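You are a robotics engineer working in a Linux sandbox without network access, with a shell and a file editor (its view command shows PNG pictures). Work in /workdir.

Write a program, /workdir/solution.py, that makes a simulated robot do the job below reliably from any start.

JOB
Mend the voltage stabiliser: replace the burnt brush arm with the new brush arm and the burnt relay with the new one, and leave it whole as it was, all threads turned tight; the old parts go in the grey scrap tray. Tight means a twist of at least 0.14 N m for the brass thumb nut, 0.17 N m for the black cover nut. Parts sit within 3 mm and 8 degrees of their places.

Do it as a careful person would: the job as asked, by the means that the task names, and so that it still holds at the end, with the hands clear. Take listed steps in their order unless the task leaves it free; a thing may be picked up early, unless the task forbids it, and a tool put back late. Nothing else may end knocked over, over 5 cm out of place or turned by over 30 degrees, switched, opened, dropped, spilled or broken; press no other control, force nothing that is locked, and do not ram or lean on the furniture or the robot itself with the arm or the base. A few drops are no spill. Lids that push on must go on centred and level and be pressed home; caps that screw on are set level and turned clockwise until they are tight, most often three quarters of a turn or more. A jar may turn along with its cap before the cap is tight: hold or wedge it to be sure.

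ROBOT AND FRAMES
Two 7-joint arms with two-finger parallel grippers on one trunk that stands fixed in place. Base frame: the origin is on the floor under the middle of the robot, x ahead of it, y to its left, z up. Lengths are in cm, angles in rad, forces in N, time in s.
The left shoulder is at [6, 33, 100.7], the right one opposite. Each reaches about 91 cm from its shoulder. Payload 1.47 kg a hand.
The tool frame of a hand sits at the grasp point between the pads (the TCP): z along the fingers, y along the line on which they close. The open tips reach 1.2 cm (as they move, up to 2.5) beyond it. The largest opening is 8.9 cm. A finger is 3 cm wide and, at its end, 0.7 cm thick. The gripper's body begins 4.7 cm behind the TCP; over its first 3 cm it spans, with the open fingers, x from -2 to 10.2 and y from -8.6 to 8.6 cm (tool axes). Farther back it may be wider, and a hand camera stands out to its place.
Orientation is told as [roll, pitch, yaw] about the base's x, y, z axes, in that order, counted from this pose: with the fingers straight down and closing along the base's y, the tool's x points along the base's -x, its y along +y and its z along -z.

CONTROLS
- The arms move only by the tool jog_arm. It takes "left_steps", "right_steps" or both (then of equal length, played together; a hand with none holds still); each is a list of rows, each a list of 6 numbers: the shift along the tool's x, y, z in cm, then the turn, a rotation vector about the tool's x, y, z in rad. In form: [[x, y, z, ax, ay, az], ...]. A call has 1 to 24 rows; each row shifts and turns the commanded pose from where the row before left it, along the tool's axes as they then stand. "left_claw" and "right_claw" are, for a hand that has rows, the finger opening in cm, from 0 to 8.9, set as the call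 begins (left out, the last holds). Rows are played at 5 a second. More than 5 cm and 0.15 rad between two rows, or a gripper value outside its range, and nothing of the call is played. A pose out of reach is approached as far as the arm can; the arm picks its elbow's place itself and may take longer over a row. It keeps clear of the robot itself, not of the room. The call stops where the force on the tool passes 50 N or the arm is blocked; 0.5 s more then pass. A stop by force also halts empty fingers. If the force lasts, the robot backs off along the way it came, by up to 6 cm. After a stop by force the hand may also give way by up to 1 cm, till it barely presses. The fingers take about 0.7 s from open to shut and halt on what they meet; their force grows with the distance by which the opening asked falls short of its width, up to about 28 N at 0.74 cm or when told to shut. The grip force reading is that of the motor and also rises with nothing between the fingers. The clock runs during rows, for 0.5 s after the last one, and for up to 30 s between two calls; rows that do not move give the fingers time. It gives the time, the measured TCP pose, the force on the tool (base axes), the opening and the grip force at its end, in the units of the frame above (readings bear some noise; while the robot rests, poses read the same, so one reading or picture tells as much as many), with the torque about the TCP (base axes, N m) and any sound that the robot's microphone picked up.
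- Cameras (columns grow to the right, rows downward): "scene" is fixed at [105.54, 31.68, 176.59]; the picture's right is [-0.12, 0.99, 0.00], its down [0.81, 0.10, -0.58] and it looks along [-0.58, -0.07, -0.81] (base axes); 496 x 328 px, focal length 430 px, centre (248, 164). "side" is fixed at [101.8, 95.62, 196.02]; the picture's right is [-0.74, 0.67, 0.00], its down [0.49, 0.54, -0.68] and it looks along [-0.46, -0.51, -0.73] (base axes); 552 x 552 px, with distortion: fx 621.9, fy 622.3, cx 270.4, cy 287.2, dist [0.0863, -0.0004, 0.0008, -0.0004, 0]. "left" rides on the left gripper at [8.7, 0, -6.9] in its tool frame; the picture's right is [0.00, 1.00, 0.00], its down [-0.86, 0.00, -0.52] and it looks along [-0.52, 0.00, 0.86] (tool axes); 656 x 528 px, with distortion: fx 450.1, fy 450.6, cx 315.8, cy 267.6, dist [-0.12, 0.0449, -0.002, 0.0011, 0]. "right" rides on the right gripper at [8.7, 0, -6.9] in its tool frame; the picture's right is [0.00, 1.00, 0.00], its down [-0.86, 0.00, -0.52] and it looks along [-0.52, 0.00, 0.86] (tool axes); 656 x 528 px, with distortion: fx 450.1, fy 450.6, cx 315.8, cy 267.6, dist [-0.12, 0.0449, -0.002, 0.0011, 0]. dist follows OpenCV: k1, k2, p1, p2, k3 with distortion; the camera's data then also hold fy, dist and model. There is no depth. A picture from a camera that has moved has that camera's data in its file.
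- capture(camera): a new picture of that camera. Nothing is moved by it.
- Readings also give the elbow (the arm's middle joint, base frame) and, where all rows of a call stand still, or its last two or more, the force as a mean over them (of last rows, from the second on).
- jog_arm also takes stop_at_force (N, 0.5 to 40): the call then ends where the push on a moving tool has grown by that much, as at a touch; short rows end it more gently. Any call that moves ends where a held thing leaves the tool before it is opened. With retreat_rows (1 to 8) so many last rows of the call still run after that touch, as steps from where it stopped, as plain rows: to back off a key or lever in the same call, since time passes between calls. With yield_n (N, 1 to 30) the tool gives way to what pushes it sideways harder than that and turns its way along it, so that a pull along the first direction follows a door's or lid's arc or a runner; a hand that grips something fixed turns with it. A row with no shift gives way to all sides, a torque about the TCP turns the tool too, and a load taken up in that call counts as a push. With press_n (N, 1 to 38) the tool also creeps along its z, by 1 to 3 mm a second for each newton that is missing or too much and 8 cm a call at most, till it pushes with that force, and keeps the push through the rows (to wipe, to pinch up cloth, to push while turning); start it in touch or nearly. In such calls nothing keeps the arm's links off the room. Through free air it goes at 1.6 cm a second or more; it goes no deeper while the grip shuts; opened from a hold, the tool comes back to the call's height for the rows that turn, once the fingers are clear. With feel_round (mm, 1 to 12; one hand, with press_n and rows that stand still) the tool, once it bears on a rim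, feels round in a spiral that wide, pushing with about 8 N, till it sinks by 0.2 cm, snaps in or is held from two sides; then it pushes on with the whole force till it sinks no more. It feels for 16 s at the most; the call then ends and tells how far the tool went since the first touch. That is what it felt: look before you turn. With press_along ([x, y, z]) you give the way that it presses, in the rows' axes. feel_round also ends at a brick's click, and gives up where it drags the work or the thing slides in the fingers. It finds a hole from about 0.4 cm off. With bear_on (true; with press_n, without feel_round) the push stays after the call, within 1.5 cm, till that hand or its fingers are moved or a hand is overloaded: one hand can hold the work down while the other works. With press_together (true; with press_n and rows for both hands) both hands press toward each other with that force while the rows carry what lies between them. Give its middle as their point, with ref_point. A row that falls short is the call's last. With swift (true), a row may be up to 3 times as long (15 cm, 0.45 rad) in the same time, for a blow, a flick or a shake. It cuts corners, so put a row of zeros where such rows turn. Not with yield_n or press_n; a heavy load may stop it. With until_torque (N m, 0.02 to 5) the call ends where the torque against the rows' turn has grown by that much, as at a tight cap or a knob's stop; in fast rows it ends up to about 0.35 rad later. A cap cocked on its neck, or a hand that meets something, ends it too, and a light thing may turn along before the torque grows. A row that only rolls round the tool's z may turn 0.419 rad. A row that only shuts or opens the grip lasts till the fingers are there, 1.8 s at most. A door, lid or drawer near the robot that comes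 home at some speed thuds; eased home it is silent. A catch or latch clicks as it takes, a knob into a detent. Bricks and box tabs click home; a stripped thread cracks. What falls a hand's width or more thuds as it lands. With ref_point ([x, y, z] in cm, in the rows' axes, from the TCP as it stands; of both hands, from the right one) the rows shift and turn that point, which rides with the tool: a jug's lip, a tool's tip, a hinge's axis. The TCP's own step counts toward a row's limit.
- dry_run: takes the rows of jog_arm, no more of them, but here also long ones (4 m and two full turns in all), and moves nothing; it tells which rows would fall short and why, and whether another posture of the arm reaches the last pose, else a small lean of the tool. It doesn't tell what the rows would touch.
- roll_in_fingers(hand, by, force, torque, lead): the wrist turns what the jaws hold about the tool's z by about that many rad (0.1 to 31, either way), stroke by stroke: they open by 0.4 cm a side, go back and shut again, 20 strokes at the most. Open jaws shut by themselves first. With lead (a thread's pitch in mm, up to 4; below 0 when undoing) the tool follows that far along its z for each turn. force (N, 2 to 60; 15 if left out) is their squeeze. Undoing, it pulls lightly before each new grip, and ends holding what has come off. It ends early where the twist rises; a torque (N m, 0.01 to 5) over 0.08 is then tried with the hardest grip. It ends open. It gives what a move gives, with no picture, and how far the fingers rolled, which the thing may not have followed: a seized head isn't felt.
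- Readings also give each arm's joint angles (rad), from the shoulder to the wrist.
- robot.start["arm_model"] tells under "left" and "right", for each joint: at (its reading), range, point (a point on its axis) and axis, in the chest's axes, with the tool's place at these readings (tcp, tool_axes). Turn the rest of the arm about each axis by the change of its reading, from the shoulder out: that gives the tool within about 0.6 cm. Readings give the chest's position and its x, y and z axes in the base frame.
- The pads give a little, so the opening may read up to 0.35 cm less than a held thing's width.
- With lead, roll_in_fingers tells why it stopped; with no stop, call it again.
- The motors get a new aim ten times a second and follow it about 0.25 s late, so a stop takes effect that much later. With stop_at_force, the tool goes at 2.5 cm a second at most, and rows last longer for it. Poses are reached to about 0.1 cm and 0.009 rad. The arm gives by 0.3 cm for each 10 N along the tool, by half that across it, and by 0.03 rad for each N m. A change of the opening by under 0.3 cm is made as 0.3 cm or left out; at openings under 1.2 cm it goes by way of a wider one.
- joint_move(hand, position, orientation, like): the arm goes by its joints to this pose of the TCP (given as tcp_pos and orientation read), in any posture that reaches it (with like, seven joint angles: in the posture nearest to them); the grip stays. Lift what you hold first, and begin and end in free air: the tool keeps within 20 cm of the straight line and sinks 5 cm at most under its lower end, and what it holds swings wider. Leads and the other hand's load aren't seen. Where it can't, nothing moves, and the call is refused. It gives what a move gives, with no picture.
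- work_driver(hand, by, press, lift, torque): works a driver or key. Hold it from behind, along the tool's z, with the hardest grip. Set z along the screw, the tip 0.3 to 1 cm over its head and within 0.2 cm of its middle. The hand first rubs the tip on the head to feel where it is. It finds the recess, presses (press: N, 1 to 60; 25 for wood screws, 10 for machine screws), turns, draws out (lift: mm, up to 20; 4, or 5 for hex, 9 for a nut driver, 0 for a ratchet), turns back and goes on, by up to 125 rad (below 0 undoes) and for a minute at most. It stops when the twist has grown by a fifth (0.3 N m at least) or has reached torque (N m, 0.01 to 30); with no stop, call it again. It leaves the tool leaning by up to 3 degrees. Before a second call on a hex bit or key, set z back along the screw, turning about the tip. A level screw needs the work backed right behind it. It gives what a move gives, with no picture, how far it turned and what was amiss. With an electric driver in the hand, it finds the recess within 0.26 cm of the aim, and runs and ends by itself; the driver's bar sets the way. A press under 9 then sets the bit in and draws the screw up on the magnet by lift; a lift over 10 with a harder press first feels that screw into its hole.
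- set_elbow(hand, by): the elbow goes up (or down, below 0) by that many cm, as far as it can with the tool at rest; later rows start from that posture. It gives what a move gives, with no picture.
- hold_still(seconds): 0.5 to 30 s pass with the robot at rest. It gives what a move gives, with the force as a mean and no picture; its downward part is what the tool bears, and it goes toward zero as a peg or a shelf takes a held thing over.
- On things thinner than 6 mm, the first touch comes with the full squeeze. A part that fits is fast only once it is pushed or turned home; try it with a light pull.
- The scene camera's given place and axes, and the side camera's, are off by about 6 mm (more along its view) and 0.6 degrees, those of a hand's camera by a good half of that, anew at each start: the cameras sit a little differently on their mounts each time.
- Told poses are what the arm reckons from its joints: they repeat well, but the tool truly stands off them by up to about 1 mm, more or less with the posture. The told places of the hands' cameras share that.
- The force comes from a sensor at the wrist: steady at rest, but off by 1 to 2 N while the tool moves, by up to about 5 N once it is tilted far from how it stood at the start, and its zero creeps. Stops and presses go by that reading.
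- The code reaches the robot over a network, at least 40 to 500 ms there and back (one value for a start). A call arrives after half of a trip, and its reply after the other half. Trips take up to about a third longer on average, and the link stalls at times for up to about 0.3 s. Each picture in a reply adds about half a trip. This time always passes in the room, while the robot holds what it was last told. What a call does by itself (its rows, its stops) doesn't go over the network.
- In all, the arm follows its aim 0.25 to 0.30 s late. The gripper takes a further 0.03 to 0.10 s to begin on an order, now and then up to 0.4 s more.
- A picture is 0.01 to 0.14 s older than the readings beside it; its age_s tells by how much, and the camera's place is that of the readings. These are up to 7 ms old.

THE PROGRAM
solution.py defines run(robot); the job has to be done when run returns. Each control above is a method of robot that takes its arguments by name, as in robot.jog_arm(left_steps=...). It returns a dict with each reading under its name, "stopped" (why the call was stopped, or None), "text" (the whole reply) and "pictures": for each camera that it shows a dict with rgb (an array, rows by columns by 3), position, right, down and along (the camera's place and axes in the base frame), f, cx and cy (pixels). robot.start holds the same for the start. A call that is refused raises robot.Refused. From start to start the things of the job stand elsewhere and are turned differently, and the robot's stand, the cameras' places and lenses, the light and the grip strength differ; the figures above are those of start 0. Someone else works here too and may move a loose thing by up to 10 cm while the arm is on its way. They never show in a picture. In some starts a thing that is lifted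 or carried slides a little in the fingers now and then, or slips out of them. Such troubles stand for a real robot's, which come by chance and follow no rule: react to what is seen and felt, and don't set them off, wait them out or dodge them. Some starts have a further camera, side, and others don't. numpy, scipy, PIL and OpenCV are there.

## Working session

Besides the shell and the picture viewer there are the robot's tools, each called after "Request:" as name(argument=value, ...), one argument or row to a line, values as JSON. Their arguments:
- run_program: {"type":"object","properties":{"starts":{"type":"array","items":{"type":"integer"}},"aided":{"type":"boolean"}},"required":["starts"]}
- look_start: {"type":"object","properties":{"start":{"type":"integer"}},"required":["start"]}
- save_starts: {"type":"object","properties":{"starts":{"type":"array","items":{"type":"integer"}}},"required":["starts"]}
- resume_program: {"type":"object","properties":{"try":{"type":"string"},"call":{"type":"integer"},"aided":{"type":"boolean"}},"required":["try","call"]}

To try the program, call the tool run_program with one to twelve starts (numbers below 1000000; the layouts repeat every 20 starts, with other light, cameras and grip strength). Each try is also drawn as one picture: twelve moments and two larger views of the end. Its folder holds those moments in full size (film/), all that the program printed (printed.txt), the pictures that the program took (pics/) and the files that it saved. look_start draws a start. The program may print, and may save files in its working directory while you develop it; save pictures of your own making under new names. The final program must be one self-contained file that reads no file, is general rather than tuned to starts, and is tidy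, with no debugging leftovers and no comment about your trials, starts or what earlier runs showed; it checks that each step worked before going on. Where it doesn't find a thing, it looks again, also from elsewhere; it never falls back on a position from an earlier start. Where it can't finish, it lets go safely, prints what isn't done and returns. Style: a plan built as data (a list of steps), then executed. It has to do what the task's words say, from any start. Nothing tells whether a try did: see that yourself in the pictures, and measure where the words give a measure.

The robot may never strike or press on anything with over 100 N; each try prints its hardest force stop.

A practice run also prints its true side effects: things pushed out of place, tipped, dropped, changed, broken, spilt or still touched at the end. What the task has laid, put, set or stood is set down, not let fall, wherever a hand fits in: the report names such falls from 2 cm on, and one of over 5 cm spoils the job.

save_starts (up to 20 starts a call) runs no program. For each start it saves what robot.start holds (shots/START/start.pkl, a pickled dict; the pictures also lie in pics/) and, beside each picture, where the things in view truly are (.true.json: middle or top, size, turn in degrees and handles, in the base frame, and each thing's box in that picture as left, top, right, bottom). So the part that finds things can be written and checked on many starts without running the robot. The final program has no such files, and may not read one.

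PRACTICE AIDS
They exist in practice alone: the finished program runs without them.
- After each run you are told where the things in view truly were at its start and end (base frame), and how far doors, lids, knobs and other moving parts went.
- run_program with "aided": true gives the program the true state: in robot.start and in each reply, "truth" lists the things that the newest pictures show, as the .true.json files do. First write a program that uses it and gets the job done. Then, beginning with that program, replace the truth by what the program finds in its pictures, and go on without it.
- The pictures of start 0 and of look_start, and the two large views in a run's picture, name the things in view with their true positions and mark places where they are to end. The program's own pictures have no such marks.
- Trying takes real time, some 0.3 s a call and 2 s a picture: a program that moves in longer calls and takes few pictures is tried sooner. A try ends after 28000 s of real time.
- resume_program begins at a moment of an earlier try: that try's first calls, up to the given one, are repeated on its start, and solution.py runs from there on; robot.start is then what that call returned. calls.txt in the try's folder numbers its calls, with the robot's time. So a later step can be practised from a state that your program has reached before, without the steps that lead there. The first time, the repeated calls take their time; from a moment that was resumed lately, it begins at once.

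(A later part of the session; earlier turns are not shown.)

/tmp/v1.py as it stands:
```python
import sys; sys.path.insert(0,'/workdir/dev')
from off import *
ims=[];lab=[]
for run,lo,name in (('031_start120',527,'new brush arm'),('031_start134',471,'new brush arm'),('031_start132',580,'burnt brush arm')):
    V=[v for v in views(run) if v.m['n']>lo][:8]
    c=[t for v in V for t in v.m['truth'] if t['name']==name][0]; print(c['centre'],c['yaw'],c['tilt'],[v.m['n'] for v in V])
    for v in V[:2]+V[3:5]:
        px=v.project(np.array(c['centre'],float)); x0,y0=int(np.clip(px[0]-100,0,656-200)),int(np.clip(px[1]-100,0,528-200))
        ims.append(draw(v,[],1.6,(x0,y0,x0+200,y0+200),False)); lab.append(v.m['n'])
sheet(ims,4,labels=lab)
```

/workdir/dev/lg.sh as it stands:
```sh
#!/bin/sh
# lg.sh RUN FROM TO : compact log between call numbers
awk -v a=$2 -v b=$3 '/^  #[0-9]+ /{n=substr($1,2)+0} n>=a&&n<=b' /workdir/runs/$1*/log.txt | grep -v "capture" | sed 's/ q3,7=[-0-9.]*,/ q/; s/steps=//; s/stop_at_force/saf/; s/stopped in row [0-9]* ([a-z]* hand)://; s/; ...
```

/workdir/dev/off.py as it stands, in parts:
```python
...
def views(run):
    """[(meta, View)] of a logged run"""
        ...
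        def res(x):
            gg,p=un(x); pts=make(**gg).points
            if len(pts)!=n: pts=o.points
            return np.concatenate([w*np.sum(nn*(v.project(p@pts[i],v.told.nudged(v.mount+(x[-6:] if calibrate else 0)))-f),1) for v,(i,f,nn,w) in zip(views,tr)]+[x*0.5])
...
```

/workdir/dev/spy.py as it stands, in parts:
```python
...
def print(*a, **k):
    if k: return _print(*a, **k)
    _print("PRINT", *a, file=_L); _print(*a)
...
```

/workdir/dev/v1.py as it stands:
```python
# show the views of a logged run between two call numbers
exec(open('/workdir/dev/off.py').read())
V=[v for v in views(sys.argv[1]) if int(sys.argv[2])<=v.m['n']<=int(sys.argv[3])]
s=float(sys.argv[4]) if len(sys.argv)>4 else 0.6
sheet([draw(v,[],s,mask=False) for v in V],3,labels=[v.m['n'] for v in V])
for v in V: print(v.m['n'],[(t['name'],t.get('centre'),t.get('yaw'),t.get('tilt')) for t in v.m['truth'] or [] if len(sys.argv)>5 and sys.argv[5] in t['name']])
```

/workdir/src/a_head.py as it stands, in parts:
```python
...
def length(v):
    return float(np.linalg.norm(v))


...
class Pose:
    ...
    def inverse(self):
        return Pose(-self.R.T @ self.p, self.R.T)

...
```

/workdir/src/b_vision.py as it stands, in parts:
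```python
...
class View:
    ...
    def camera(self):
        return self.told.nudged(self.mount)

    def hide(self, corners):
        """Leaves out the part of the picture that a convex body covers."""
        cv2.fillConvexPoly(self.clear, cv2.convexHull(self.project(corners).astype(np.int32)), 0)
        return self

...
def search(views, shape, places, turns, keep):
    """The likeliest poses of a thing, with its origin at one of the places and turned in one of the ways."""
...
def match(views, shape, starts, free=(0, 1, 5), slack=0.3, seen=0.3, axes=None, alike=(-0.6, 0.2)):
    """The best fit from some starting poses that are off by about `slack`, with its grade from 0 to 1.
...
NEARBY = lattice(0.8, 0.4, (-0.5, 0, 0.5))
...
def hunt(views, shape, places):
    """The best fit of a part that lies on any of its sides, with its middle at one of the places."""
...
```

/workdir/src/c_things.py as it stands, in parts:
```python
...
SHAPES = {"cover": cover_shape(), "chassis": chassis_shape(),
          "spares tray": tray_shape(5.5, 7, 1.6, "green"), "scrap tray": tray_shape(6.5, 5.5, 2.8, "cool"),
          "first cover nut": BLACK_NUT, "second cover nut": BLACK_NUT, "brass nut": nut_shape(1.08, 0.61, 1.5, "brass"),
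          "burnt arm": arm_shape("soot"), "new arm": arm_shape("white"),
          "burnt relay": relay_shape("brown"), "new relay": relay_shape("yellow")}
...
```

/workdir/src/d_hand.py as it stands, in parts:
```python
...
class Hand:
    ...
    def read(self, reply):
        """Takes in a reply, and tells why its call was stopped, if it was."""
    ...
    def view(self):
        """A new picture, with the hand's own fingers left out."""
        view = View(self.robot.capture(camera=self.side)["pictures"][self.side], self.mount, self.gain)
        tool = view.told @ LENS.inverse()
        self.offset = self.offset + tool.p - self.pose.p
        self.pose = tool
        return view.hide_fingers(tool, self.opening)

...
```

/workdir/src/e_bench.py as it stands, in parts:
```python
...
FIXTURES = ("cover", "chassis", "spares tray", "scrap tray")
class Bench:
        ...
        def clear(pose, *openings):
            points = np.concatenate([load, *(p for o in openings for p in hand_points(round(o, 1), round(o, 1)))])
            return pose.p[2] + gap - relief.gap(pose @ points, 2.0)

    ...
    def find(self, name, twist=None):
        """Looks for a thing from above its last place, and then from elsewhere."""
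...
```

View /workdir/pics/m.png

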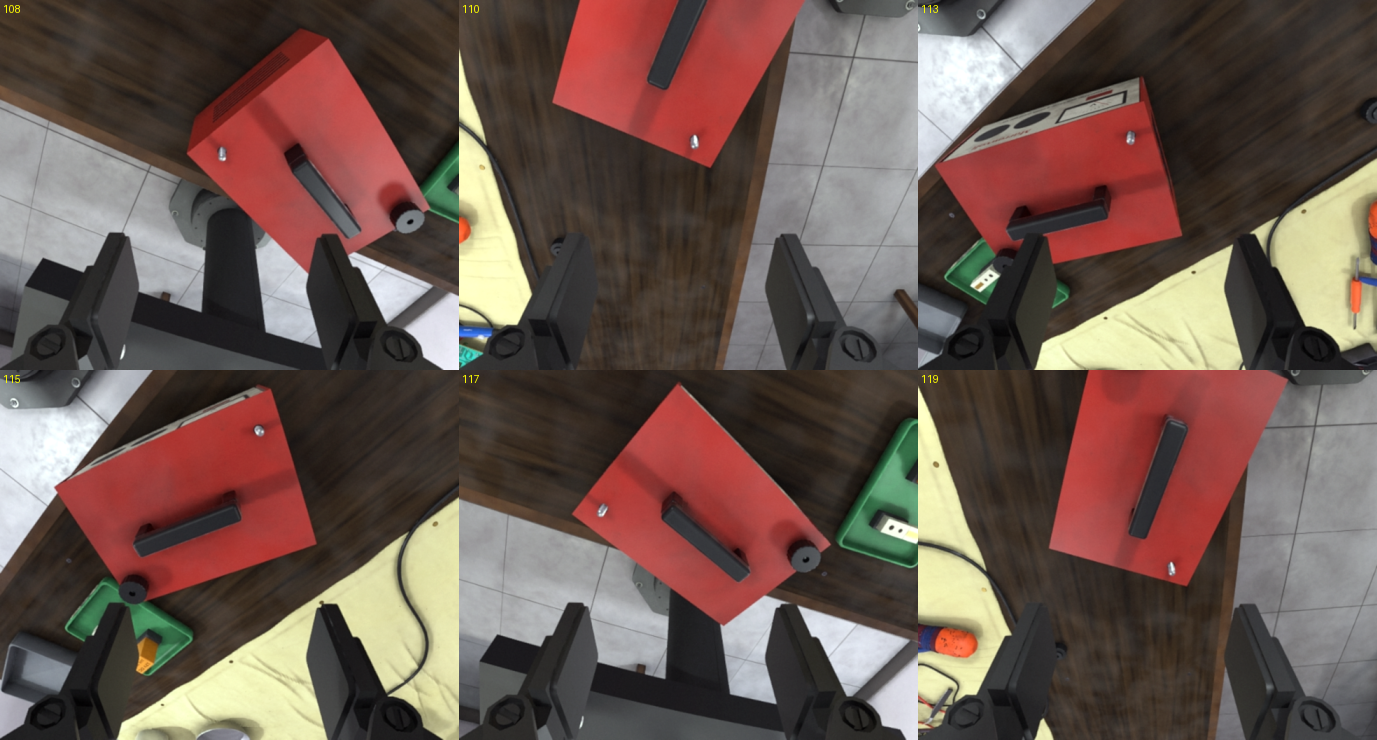

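```bash
cd /workdir && sh dev/lg.sh 042_start331 455 760 200 | grep -v "look_at>travel" | grep -v "match chassis\|match cover\|tray" | cut -c1-170 | head -70
```

```text
 #455 t900.3 release_chassis>move 8:[-0.02,-9.33,-3.6] -> r p[35.6,9.69,96.06] F[0.0,-0.2,-0.5] Tz0.06 w0.0 q-2.395 
 #456 t905.3 release_chassis>swing joint_move -> r p[27.96,-51.93,106.0] F[0.5,0.0,0.2] Tz0.01 w0.0 q1.234 
 TRUE burnt relay 41.8 26.4 93.7 -72.0 0
 match burnt relay n4 (41.73,26.27,92.30 y-72.2 t0.1) -> (41.67,26.25,92.16 y-72.2 t3.4) mid[41.58, 26.22, 93.81] g0.74
 match burnt relay n4 (41.73,26.27,92.30 y-72.2 t0.1) -> (41.67,26.25,92.16 y-72.2 t3.4) mid[41.58, 26.22, 93.81] g0.74
 GRASP burnt relay [-0.08 0. 0.08] [-0.16 -0. 0.14] 3.5 
FORCED DROP burnt relay
PRINT Trying again, because the part slipped from the fingers.
 #460 t909.9 recover 3:[0] > p[41.98,26.34,95.93] F[-0.39,-0.24,1.1] Tz0.0 w0.0 q0.445 
 #461 t911.2 recover>claw 1:[0] claw=3.8 > p[41.98,26.34,95.93] F[-0.41,-0.25,1.1] Tz0.0 w3.8 q0.445 
 #462 t914.1 recover>feel 7:[-0.01,-0.01,-3.0] saf=15 > p[42.03,26.34,98.95] F[-0.3,-0.3,0.3] Tz0.01 w3.8 q0.443 
 TRUE burnt relay 37.0 46.8 77.4 -101.0 90
 match burnt relay n18 (47.39,38.74,84.71 y110.0 t0.0) -> (49.77,39.47,84.60 y111.3 t3.9) mid[49.87, 39.52, 86.25] g0.15
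 match burnt relay n8 (49.77,39.47,84.60 y111.3 t3.9) -> (49.76,39.47,84.60 y111.3 t4.0) mid[49.87, 39.52, 86.25] g0.15
 cpu 1.6
 match burnt relay n18 (48.19,38.74,84.71 y20.0 t0.0) -> (47.85,38.75,84.72 y108.7 t1.2) mid[47.88, 38.77, 86.37] g0.13
 match burnt relay n8 (47.85,38.75,84.72 y108.7 t1.2) -> (48.04,38.79,84.74 y111.2 t3.7) mid[48.14, 38.83, 86.39] g0.15
 cpu 1.6
 match burnt relay n18 (36.99,46.34,76.61 y80.0 t0.0) -> (36.70,44.75,77.52 y-46.2 t90.5) mid[36.91, 46.38, 77.51] g0.75
 match burnt relay n8 (36.70,44.75,77.52 y-46.2 t90.5) -> (36.70,44.75,77.52 y-45.8 t90.5) mid[36.91, 46.38, 77.51] g0.76
 cpu 1.5
 match burnt relay n8 (36.70,44.75,77.52 y-45.8 t90.5) -> (36.75,44.78,77.43 y-12.8 t90.1) mid[36.95, 46.42, 77.43] g0.36
 match burnt relay n18 (36.91,45.98,76.36 y90.0 t0.0) -> (36.74,44.78,77.42 y-11.0 t90.0) mid[36.95, 46.42, 77.42] g0.36
 match burnt relay n8 (36.74,44.78,77.42 y-11.0 t90.0) -> (36.75,44.78,77.43 y166.4 t90.1) mid[36.95, 46.42, 77.42] g0.35
 match burnt relay n18 (32.99,11.54,74.71 y90.0 t0.0) -> (32.93,7.28,75.14 y-179.8 t90.9) mid[32.93, 8.93, 75.11] g0.25
 match burnt relay n8 (32.93,7.28,75.14 y-179.8 t90.9) -> (32.93,7.23,75.13 y-179.8 t90.6) mid[32.93, 8.88, 75.11] g0.26
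 cpu 1.6
 match burnt relay n18 (38.99,43.54,83.36 y110.0 t0.0) -> (39.16,43.78,84.22 y105.3 t6.0) mid[39.28, 43.66, 85.86] g0.18
 match burnt relay n8 (39.16,43.78,84.22 y105.3 t6.0) -> (39.22,43.77,84.26 y106.0 t4.3) mid[39.24, 43.65, 85.9] g0.19
 match burnt relay n18 (36.19,25.94,75.71 y10.0 t0.0) -> (34.80,27.27,77.19 y28.3 t93.0) mid[35.58, 25.82, 77.1] g0.35
 match burnt relay n8 (34.80,27.27,77.19 y28.3 t93.0) -> (34.59,27.65,77.32 y28.4 t102.4) mid[35.36, 26.23, 76.96] g0.35
 match burnt relay n8 (34.59,27.65,77.32 y28.4 t102.4) -> None mid g0.00
 match burnt relay n0 -> None mid g0.00
 match burnt relay n18 (32.59,53.94,74.26 y90.0 t0.0) -> (32.60,54.12,74.07 y88.7 t4.4) mid[32.71, 54.05, 75.71] g0.29
 match burnt relay n8 (32.60,54.12,74.07 y88.7 t4.4) -> (32.60,54.18,74.16 y89.2 t4.6) mid[32.73, 54.14, 75.8] g0.31
 match burnt relay n8 (32.60,54.18,74.16 y89.2 t4.6) -> (32.53,54.26,73.63 y90.2 t2.3) mid[32.48, 54.22, 75.28] g0.10
 match burnt relay n18 (32.73,53.74,73.65 y90.0 t0.0) -> (32.63,55.74,75.20 y0.2 t90.0) mid[32.64, 54.09, 75.2] g0.11
 match burnt relay n8 (32.63,55.74,75.20 y0.2 t90.0) -> (32.64,55.68,75.19 y178.8 t89.8) mid[32.64, 54.03, 75.19] g0.13
 match burnt relay n18 (52.99,-10.46,76.61 y70.0 t0.0) -> (53.70,-8.96,78.08 y-18.7 t78.2) mid[53.19, -10.5, 78.42] g0.40
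 match burnt relay n8 (53.70,-8.96,78.08 y-18.7 t78.2) -> (53.70,-8.96,78.08 y-18.7 t78.2) mid[53.19, -10.49, 78.41] g0.40
 cpu 1.6
 match burnt relay n8 (53.70,-8.96,78.08 y-18.7 t78.2) -> None mid g0.00
 match burnt relay n0 -> None mid g0.00
TROUBLE the burnt relay is not to be seen @ run>attempt>scrap>fetch>find>locate
PRINT Trying again, because the burnt relay is not to be seen.
 #544 t1103.0 recover 3:[0] > p[53.26,-10.46,90.43] F[-0.59,-0.07,1.25] Tz0.01 w7.0 q-2.527 
 #545 t1105.2 recover>feel 7:[-0.01,-0.01,-3.0] saf=15 > p[53.27,-10.48,93.48] F[-0.5,-0.2,1.0] Tz0.01 w7.0 q-2.522 
 match burnt relay n18 (40.99,18.74,81.91 y150.0 t0.0) -> (39.33,17.76,83.82 y128.8 t96.8) mid[40.6, 18.79, 83.62] g0.29
 match burnt relay n8 (39.33,17.76,83.82 y128.8 t96.8) -> (39.46,17.82,84.08 y126.3 t98.9) mid[40.77, 18.8, 83.83] g0.32
 cpu 1.5
 match burnt relay n8 (39.46,17.82,84.08 y126.3 t98.9) -> (42.12,19.74,83.77 y-60.2 t82.3) mid[40.72, 18.89, 83.99] g0.13
 match burnt relay n18 (40.37,18.00,82.68 y80.0 t0.0) -> (42.02,18.56,83.69 y-69.9 t88.4) mid[40.47, 18.0, 83.74] g0.21
 match burnt relay n8 (42.02,18.56,83.69 y-69.9 t88.4) -> (38.94,17.39,83.84 y-70.6 t91.8) mid[40.5, 17.93, 83.79] g0.19
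 match burnt relay n18 (40.99,18.74,81.91 y150.0 t0.0) -> (39.70,20.50,84.07 y16.8 t94.0) mid[40.18, 18.92, 83.95] g0.26
 match burnt relay n8 (39.70,20.50,84.07 y16.8 t94.0) -> (39.74,20.52,83.90 y14.8 t91.4) mid[40.16, 18.92, 83.86] g0.30
 cpu 1.5
 match burnt relay n18 (36.99,46.34,76.56 y80.0 t0.0) -> (37.10,48.06,77.43 y-15.7 t89.9) mid[36.9, 46.42, 77.43] g0.69
 match burnt relay n8 (37.10,48.06,77.43 y-15.7 t89.9) -> (37.10,48.06,77.42 y-18.6 t89.8) mid[36.9, 46.42, 77.43] g0.69
 cpu 1.5
 match burnt relay n8 (37.10,48.06,77.42 y-18.6 t89.8) -> (36.74,44.81,77.39 y-123.5 t89.7) mid[36.95, 46.45, 77.4] g0.42
 match burnt relay n18 (36.90,46.82,75.28 y90.0 t0.0) -> (36.73,44.81,77.39 y102.3 t89.6) mid[36.94, 46.45, 77.4] g0.41
 match burnt relay n8 (36.73,44.81,77.39 y102.3 t89.6) -> (36.74,44.81,77.39 y79.3 t89.6) mid[36.95, 46.45, 77.4] g0.41
 match burnt relay n18 (33.39,9.14,76.06 y90.0 t0.0) -> (32.94,10.66,75.19 y0.3 t88.8) mid[32.95, 9.02, 75.22] g0.25
 match burnt relay n8 (32.94,10.66,75.19 y0.3 t88.8) -> (32.94,10.73,75.19 y0.3 t89.0) mid[32.95, 9.09, 75.22] g0.24
 cpu 1.7
 match burnt relay n18 (39.39,43.54,83.36 y160.0 t0.0) -> (38.95,41.60,83.96 y-160.0 t93.9) mid[38.4, 43.15, 83.85] g0.18
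 match burnt relay n8 (38.95,41.60,83.96 y-160.0 t93.9) -> (38.95,41.60,83.99 y-159.3 t94.4) mid[38.4, 43.15, 83.87] g0.20
 match burnt relay n18 (36.19,25.94,75.71 y10.0 t0.0) -> (34.85,27.12,76.84 y28.7 t86.7) mid[35.64, 25.67, 76.94] g0.27
 match burnt relay n8 (34.85,27.12,76.84 y28.7 t86.7) -> (35.09,26.67,76.91 y28.5 t79.9) mid[35.87, 25.24, 77.2] g0.32
 match burnt relay n8 (35.09,26.67,76.91 y28.5 t79.9) -> None mid g0.00
```

```bash
cd /workdir && python dev/v1.py 042_start331 462 500 0.6 "burnt relay" | head -20
```

```text
464 [('burnt relay', [37.0, 46.8, 77.4], -101.0, 90)]
466 [('burnt relay', [37.0, 46.8, 77.4], -101.0, 90)]
469 []
471 [('burnt relay', [37.0, 46.8, 77.4], -101.0, 90)]
473 [('burnt relay', [37.0, 46.8, 77.4], -101.0, 90)]
476 []
478 [('burnt relay', [37.0, 46.8, 77.4], -101.0, 90)]
480 [('burnt relay', [37.0, 46.8, 77.4], -101.0, 90)]
483 [('burnt relay', [37.0, 46.8, 77.4], -101.0, 90)]
485 [('burnt relay', [37.0, 46.8, 77.4], -101.0, 90)]
487 [('burnt relay', [37.0, 46.8, 77.4], -101.0, 90)]
489 [('burnt relay', [37.0, 46.8, 77.4], -101.0, 90)]
491 []
493 []
496 []
498 []
500 [('burnt relay', [37.0, 46.8, 77.4], -101.0, 90)]
```

View /workdir/pics/m.png

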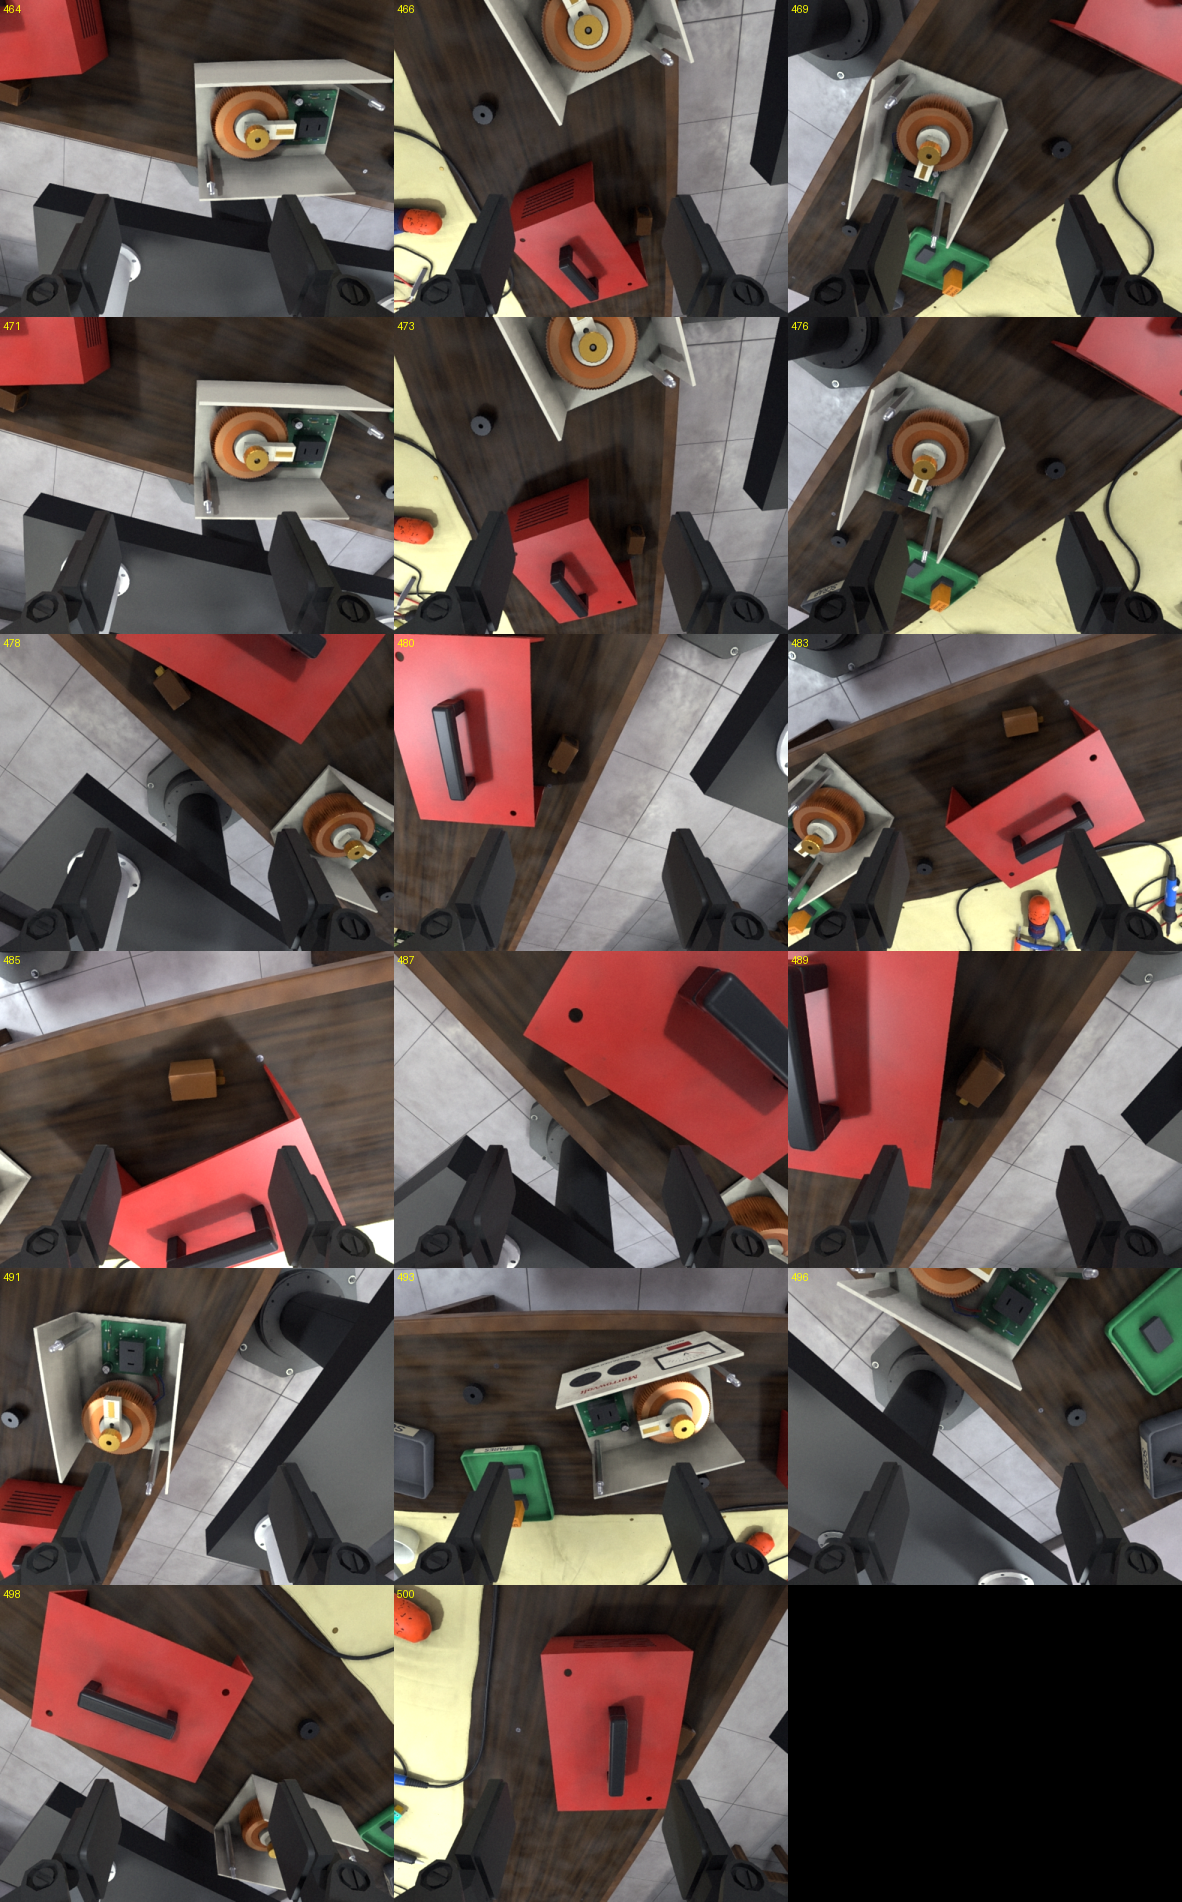

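```bash
cd /workdir && cat > dev/nat.py <<'E'
import glob,re
for f in sorted(glob.glob('/workdir/runs/*/log.txt')):
    L=open(f).read().split('\n'); step=''; tk=None
    for i,l in enumerate(L):
        if l.startswith('STEP'): step=l[5:l.find(' call')]
        if l.startswith('  #') and 'claw=0' in l and 'shut_on' in l: tk=float(l.split()[1][1:])
        if l.startswith('TROUBLE') and 'slipped' in l and not any(k.startswith('FORCED') for k in L[i-4:i]):
            c=next(k for k in L[i::-1] if k.startswith('  #'))
            p=re.search(r'p\[([^\]]*)\]',c).group(1)
            print(f.split('/')[-2],step,c.split()[0],c.split()[2],'dt %.0f'%(float(c.split()[1][1:])-(tk or 0)),p)
E
python dev/nat.py; sed -n 286,348p src/f_job.py
```

```text
030_start102 5 ('take_off', 'second cover nut') #172 descend>travel dt 11 52.85,22.91,83.72
030_start105 8 ('take_off', 'brass nut') #308 set_down>feel dt 17 50.85,33.94,79.9
031_start123 8 end #413 shut_on>claw dt 0 51.06,-2.49,80.08
031_start131 4 ('take_off', 'first cover nut') #106 descend>travel dt 12 56.01,20.84,81.07
031_start131 8 end #349 set_down>feel dt 22 47.89,-19.36,80.49
031_start134 6 ('take_off', 'cover') #195 descend>travel dt 8 50.82,52.11,93.01
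034_start173 11 ('screw_on', 'brass nut') #364 travel>move dt 6 56.9,32.85,88.39
041_start303 14 ('put_on', 'cover') #633 present>travel dt 6 52.43,48.32,99.46
041_start310 4 ('take_off', 'first cover nut') #168 travel>move dt 7 57.41,15.22,91.89
041_start310 4 ('take_off', 'first cover nut') #198 travel>move dt 9 56.59,13.94,92.49
042_start316 8 ('take_off', 'brass nut') #291 lift_out>feel dt 8 57.88,22.17,87.98
                    pose = Pose(chassis @ [along, side * 5.85, WALL_TOP] - lowest, R)
                    ease = min(hand.linkage.ease(pose), hand.linkage.ease(pose.raised(9)), 0.6)
                    found.append((worth * ease * (1 if side < 0 else 0.25), side, pose))
        found = sorted((f for f in found if f[0] > 0), key=lambda f: -f[0])
        if not found:
            raise Trouble("the right hand cannot reach the chassis")
        return found[2 * (self.failed_holds // 2) % len(found)][1:]

    def stand_by(self, pose):
        """Takes the left hand aside from a pose, to leave room for the right one."""
        self.travel(pose.shifted([0, 14, 0]).at_height(self.level + 20))

    def hold_down(self, pose):
        hand = self.right
        self.holding_down = True
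        hand.claw(0)
        hand.swing(pose.raised(9))
        hand.move(pose.raised(1.5), pace=2.0)
        hand.settle(pose.raised(1.5))
        hand.tare()
        if not hand.feel(pose.raised(-0.8), 4) or abs(hand.pose.p[2] - pose.p[2]) > 0.6:
            raise Trouble("the right hand missed the chassis")
        hand.bear(30)

    def release_chassis(self):
        hand = self.right
        if self.holding_down:
            hand.relax()
            hand.move(hand.pose.raised(10), pace=1.5)
            hand.swing(self.rest(hand))
            self.holding_down = False

    def unplug(self, name):
        """Pulls a relay out of its socket while the right hand holds the chassis down."""
        hand = self.hand
        side, pose = self.hold_pose()
        grip = grip_from_above(SHAPES[name], 1.0, side * np.pi / 2)._replace(width=2.8, opening=3.8)
        self.at[name] = self.seat(name)
        self.stand_by(self.at[name] @ grip.pose)
        self.failed_holds += 1
        self.hold_down(pose)
        self.travel((self.at[name] @ grip.pose).raised(12), grip.opening)
        self.reach(name, grip)
        hand.tare()
        start = hand.pose.p[2]
        self.shut_on(name, grip)
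        self.keep(name, grip)
        for _ in range(12):
            hand.jog([hand.rise(0.15)] * 2 + [STILL] * 3)
            if hand.pose.p[2] > start + 1.1 and hand.push[2] > -3:
                self.fitted.discard(name)
                hand.move(hand.pose.raised(8), pace=2.0)
                self.stand_by(hand.pose)
                return self.release_chassis()
            if hand.push[2] < -41:
                break
        raise Trouble(f"the {name} does not come out")

    def fetch(self, name):
        """Gets a part into the hand, off its seat or from wherever it lies."""
        if self.held == name:
            return
        self.find(name, STROKE - 0.6 if name in TWISTS and name in self.fitted else None)
```

```bash
cd /workdir && cat > dev/gr.py <<'E'
# grades with which `locate` accepted a find, and whether it was the true place
import glob,re,numpy as np
TN={'brass nut':'brass thumb nut','burnt arm':'burnt brush arm','new arm':'new brush arm','burnt relay':'burnt relay','new relay':'new relay','first cover nut':'black cover nut','cover':'red steel cover'}
out={}
for f in sorted(glob.glob('/workdir/runs/03[3-9]*/log.txt')+glob.glob('/workdir/runs/04*/log.txt')):
    L=open(f).read().split('\n'); T={}; grp=[]
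    for l in L+['  #0 t0 end']:
        m=re.match(r'\s+TRUE (.*?) (-?[\d.]+) (-?[\d.]+) (-?[\d.]+) (-?[\d.]+) (\d+)$',l)
        if m: T.setdefault(m.group(1),[]).append(np.array([float(m.group(k)) for k in (2,3,4)]))
        m=re.match(r'\s+match (.*?) n(\d+) .* mid\[(.*)\] g([\d.]+)',l)
        if m: grp.append((m.group(1),int(m.group(2)),np.array(eval(m.group(3))),float(m.group(4))))
        if l.startswith('  #') and grp:
            g=[x for x in grp if x[1] in (7,8) and x[0] in TN and x[0]!='cover']
            if g and grp[0][1] in (7,8):
                name,_,p,gr=max(g,key=lambda x:x[3])
                ok=any(np.linalg.norm(p-t)<1.2 for t in T.get(TN[name],[])[-3:])
                out.setdefault((name,ok),[]).append(gr)
            grp=[]
for k in sorted(out): print(k,len(out[k]),' '.join('%.2f'%g for g in (sorted(out[k])[:14] if k[1] else sorted(out[k])[::-1][:14])))
E
python dev/gr.py
```

```text
('brass nut', True) 14 0.19 0.44 0.66 0.71 0.81 0.82 0.83 0.87 0.87 0.87 0.88 0.89 0.90 0.91
('burnt arm', True) 5 0.74 0.75 0.82 0.90 0.92
('burnt relay', False) 15 0.84 0.82 0.69 0.38 0.35 0.32 0.26 0.24 0.19 0.18 0.14 0.13 0.12 0.12
('burnt relay', True) 10 0.36 0.36 0.42 0.42 0.43 0.49 0.63 0.72 0.72 0.81
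('first cover nut', False) 13 0.47 0.47 0.44 0.44 0.38 0.36 0.32 0.30 0.27 0.24 0.24 0.22 0.08
('first cover nut', True) 16 0.70 0.72 0.78 0.83 0.85 0.85 0.86 0.87 0.88 0.89 0.89 0.89 0.90 0.91
('new arm', False) 6 0.42 0.32 0.31 0.30 0.29 0.24
('new arm', True) 13 0.82 0.84 0.85 0.86 0.87 0.88 0.89 0.93 0.94 0.95 0.95 0.96 0.96
('new relay', True) 10 0.41 0.47 0.66 0.75 0.77 0.85 0.88 0.89 0.93 0.96
```

```bash
cd /workdir && cat dev/sub.py; cat dev/p3.py; cat > dev/v2.py <<'E'
# the close looks of `locate`, replayed with and without masking what stands in front
exec(open('/workdir/dev/off.py').read())
import re,copy
from multiprocessing import Pool
TN={'brass nut':'brass thumb nut','burnt arm':'burnt brush arm','new arm':'new brush arm','burnt relay':'burnt relay','new relay':'new relay','first cover nut':'black cover nut'}
def front(view,at,fitted,place):
    for other in FIXTURES:
        frame=at[other].inverse(); part,eye=frame@place,frame@view.camera.p
        for solid in SHAPES[other].solids:
            near=np.clip(part,solid.min(0),solid.max(0))
            if (eye-near)@(near-part)>0: view.hide(at[other]@solid)
    return view
def one(f):
    run=f.split('/')[-2]; L=open(f).read().split('\n'); T={}; grp=[]; caps=[]; cases=[]; out=[]
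    for l in L+['  #0 t0 end']:
        m=re.match(r'\s+TRUE (.*?) (-?[\d.]+) (-?[\d.]+) (-?[\d.]+) (-?[\d.]+) (\d+)$',l)
        if m: T.setdefault(m.group(1),[]).append(np.array([float(m.group(k)) for k in (2,3,4)]))
        m=re.match(r'\s+match (.*?) n(\d+) .* mid\[(.*)\] g([\d.]+)',l)
        if m: grp.append((m.group(1),int(m.group(2)),np.array(eval(m.group(3))),float(m.group(4))))
        if l.startswith('  #'):
            g=[x for x in grp if x[1] in (7,8) and x[0] in TN]
            if g and grp[0][1] in (7,8):
                name,_,p,gr=max(g,key=lambda x:x[3])
                cases.append((name,p,gr,caps[-3:],[t for t in T.get(TN[name],[])[-3:]]))
            grp=[]
            if 'capture' in l: caps.append(int(l.split()[0][1:]))
    if not cases: return []
    try: V={v.m['n']:v for v in views(run)}
    except Exception as e: return [f'{run} {e!r}']
    for name,p,gr,ns,ts in cases:
        if gr>0.75 and any(length(p-t)<1.2 for t in ts) and hash(ns[0])%2: continue
        if any(n not in V for n in ns): continue
        shape=SHAPES[name]; res=[]
        for mask in (0,1):
            vs=[]
            for n in ns:
                v=copy.copy(V[n]); v.clear=v.clear.copy(); vs.append(front(v,v.m['at'],v.m['fitted'],p) if mask else v)
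            pose,grade=hunt(vs,shape,p+NEARBY)
            res.append('%.2f'%grade+('*' if pose and any(length(pose@shape.middle-t)<0.9 for t in ts) else ' '))
        out.append(f"{'T' if any(length(p-t)<1.2 for t in ts) else 'F'} {name:16} {run[:3]}_{run[9:]} {ns[0]} was {gr:.2f} -> {res[0]} {res[1]}")
    return out
with Pool(4) as P: R=sum(P.map(one,sorted(glob.glob('/workdir/runs/03[3-9]*/log.txt')+glob.glob('/workdir/runs/04*/log.txt')),1),[])
print('\n'.join(sorted(R)))
E
nproc; time python dev/v2.py
```

```text
def sub(f,a,b):
    f=f if '/' in f else __import__('glob').glob(f'/workdir/src/{f}*.py')[0]
    s=open(f).read(); assert s.count(a)==1,(f,s.count(a),a); open(f,'w').write(s.replace(a,b))
from p1 import *
CASES=[('brass nut',np.eye(3),(2.4,3.9)),('brass nut',np.eye(3),(5.3,4.2)),('brass nut',np.eye(3),(3.5,4.6)),('brass nut',np.eye(3),(3,-4.5)),('brass nut',np.eye(3),(6,-4.5)),('brass nut',np.eye(3),(0.5,-4.5)),('brass nut',np.eye(3),(-7,4.3)),('brass nut',np.eye(3),(5,1.7)),
 ('brass nut',ON_SIDE,(3,4.5)),('brass nut',ON_SIDE,(3,-4.5)),('brass nut',ON_END,(3,4.4)),('brass nut',ON_END,(3,-4.4)),('brass nut',ON_END,(-5.2,-4.5)),
 ('new relay',ON_TOP,(4.9,4.2)),('new relay',ON_TOP,(5,-4.6)),('new relay',rot_z(1.57)@ON_TOP,(4.9,3.4)),('new relay',ON_END,(4,-4.6)),('new relay',ON_END,(3.5,4.5)),('new relay',rot_z(1.57)@ON_SIDE,(4,-4)),
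 ('new arm',np.eye(3),(3,-4.6)),('new arm',ON_SIDE,(3,4.4)),('new arm',rot_z(2.5)@ON_SIDE,(4.6,3.4)),('new arm',ON_TOP,(4,-4.5))]
def setup(s):
    job,T=job_for(s)
    job.reserved['cover']=job.free_places("cover", block((-8.6, 8.6), (-6.1, 6.1), (0,), 2))[0]
    job.fitted-={'cover','first cover nut','second cover nut','brass nut','burnt arm','burnt relay'}
    job.at['cover']=job.reserved['cover'].raised(-.8); del job.at['first cover nut'],job.at['second cover nut']
    return job
def lay(job,n,R0,xy):
    sh=SHAPES[n]; C=job.at['chassis']; Rm=C.R@R0; pose=Pose(C@[*xy,0]-Rm@sh.middle,Rm)
    rel=Relief(job.level,[C@so for so in job.solids['chassis']])
    P=pose@sh.points; m=P.mean(0); P=m+(P-m)*[.85,.85,1]
    job.at[n]=at_rest(sh,pose.raised(-rel.gap(P,0))); return job.at[n]
if __name__=='__main__':
  J=[setup(int(s)) for s in sys.argv[1].split(',')]
  for n,R0,xy in CASES:
    out=[]
    for job in J:
        pose=lay(job,n,R0,xy); rel=job.relief(without=n); G=sorted(grips(SHAPES[n],pose),key=lambda g:g.cost); r='   -    '
        for care in (1,.6,.3,0):
            g=next((g for g in G if job.fits(pose@g.pose,g,rel,care)),None)
            if g: r=f"{care:.1f} c{g.cost:.1f}"; break
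        out.append(r); del job.at[n]
    print(f"{n:10s} t{np.degrees(pose.tilt):4.0f} {str(xy):12s} z{(pose@SHAPES[n].middle)[2]-76:.1f}",' | '.join(out),flush=True)
2
F burnt relay      034_176 501 was 0.69 -> 0.70  0.70 
F burnt relay      041_315 511 was 0.32 -> 0.23  0.23 
F burnt relay      041_315 524 was 0.38 -> 0.28  0.34 
F burnt relay      041_315 537 was 0.26 -> 0.24  0.24 
F burnt relay      041_315 550 was 0.35 -> 0.27  0.28 
F burnt relay      041_315 563 was 0.18 -> 0.09  0.10 
F burnt relay      041_315 576 was 0.82 -> 0.01  0.01 
F burnt relay      041_316 549 was 0.84 -> 0.16  0.16 
F burnt relay      042_331 525 was 0.13 -> 0.11  0.11 
F burnt relay      042_331 554 was 0.19 -> 0.25  0.25 
F burnt relay      042_331 615 was 0.12 -> 0.13  0.13 
F burnt relay      042_331 629 was 0.01 -> 0.00  0.00 
F burnt relay      042_331 685 was 0.14 -> 0.25  0.28 
F burnt relay      042_331 698 was 0.12 -> 0.13  0.13 
F burnt relay      042_331 727 was 0.24 -> 0.29  0.29 
F first cover nut  041_310 114 was 0.44 -> 0.42  0.42 
F first cover nut  042_310 115 was 0.44 -> 0.46  0.46 
F first cover nut  042_324 658 was 0.27 -> 0.31  0.31 
F first cover nut  042_324 671 was 0.38 -> 0.32  0.32 
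F first cover nut  042_324 684 was 0.08 -> 0.14  0.15 
F first cover nut  042_324 697 was 0.22 -> 0.20  0.22 
F first cover nut  042_324 710 was 0.47 -> 0.44  0.44 
F first cover nut  042_324 723 was 0.32 -> 0.32  0.32 
F first cover nut  042_324 743 was 0.24 -> 0.22  0.28 
F first cover nut  042_324 760 was 0.30 -> 0.32  0.32 
F first cover nut  042_324 773 was 0.36 -> 0.32  0.32 
F first cover nut  042_324 793 was 0.24 -> 0.24  0.19 
F first cover nut  042_324 806 was 0.47 -> 0.45  0.45 
F new arm          041_312 351 was 0.32 -> 0.32  0.44 
F new arm          041_312 364 was 0.31 -> 0.41  0.51 
F new arm          041_312 379 was 0.30 -> 0.27  0.24 
F new arm          041_312 392 was 0.29 -> 0.36  0.44 
F new arm          041_312 405 was 0.24 -> 0.29  0.25 
F new arm          041_312 418 was 0.42 -> 0.41  0.42 
T brass nut        041_303 306 was 0.66 -> 0.67* 0.70*
T brass nut        041_303 398 was 0.71 -> 0.65* 0.65*
T brass nut        041_303 432 was 0.82 -> 0.82* 0.82*
T brass nut        041_305 308 was 0.91 -> 0.91* 0.91*
T brass nut        041_314 274 was 0.87 -> 0.87* 0.87*
T brass nut        042_314 280 was 0.87 -> 0.87* 0.87*
T brass nut        042_314 384 was 0.90 -> 0.90* 0.90*
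T brass nut        042_320 314 was 0.81 -> 0.81* 0.81*
T brass nut        042_328 355 was 0.19 -> 0.18* 0.54*
T brass nut        042_328 368 was 0.44 -> 0.44* 0.70*
T burnt arm        034_170 326 was 0.90 -> 0.90* 0.90*
T burnt arm        038_170 328 was 0.92 -> 0.92* 0.92*
T burnt arm        039_165 352 was 0.74 -> 0.74* 0.81*
T burnt arm        042_316 356 was 0.75 -> 0.76* 0.76*
T burnt relay      039_165 582 was 0.81 -> 0.82* 0.82*
T burnt relay      041_301 479 was 0.72 -> 0.71* 0.71*
T burnt relay      041_314 517 was 0.42 -> 0.76* 0.76*
T burnt relay      041_314 530 was 0.49 -> 0.70* 0.70*
T burnt relay      042_320 523 was 0.63 -> 0.63* 0.62*
T burnt relay      042_324 490 was 0.72 -> 0.72* 0.72*
T burnt relay      042_331 485 was 0.36 -> 0.35* 0.65*
T burnt relay      042_331 574 was 0.42 -> 0.41* 0.70*
T burnt relay      042_331 658 was 0.36 -> 0.36* 0.75*
T burnt relay      042_331 747 was 0.43 -> 0.43* 0.80*
T first cover nut  035_176 802 was 0.87 -> 0.89* 0.89*
T first cover nut  035_176 831 was 0.72 -> 0.72* 0.72*
T first cover nut  035_176 858 was 0.86 -> 0.86* 0.86*
T first cover nut  041_302 752 was 0.70 -> 0.68* 0.68*
T first cover nut  041_310 180 was 0.85 -> 0.85* 0.85*
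T first cover nut  042_314 718 was 0.88 -> 0.88* 0.88*
T first cover nut  042_316 188 was 0.94 -> 0.94* 0.94*
T first cover nut  042_331 118 was 0.91 -> 0.90* 0.90*
T new arm          039_165 444 was 0.93 -> 0.93* 0.93*
T new arm          039_165 472 was 0.86 -> 0.86* 0.86*
T new arm          041_307 384 was 0.94 -> 0.94* 0.94*
T new arm          041_307 494 was 0.95 -> 0.95* 0.95*
T new relay        034_165 542 was 0.66 -> 0.66* 0.66*
T new relay        039_165 638 was 0.41 -> 0.38* 0.51*
T new relay        039_165 651 was 0.47 -> 0.53* 0.51*
T new relay        041_301 539 was 0.75 -> 0.75* 0.75*
T new relay        041_315 620 was 0.93 -> 0.93* 0.93*
T new relay        042_324 548 was 0.96 -> 0.95* 0.95*
real	2m9.358s
user	4m3.161s
sys	0m6.720s
```

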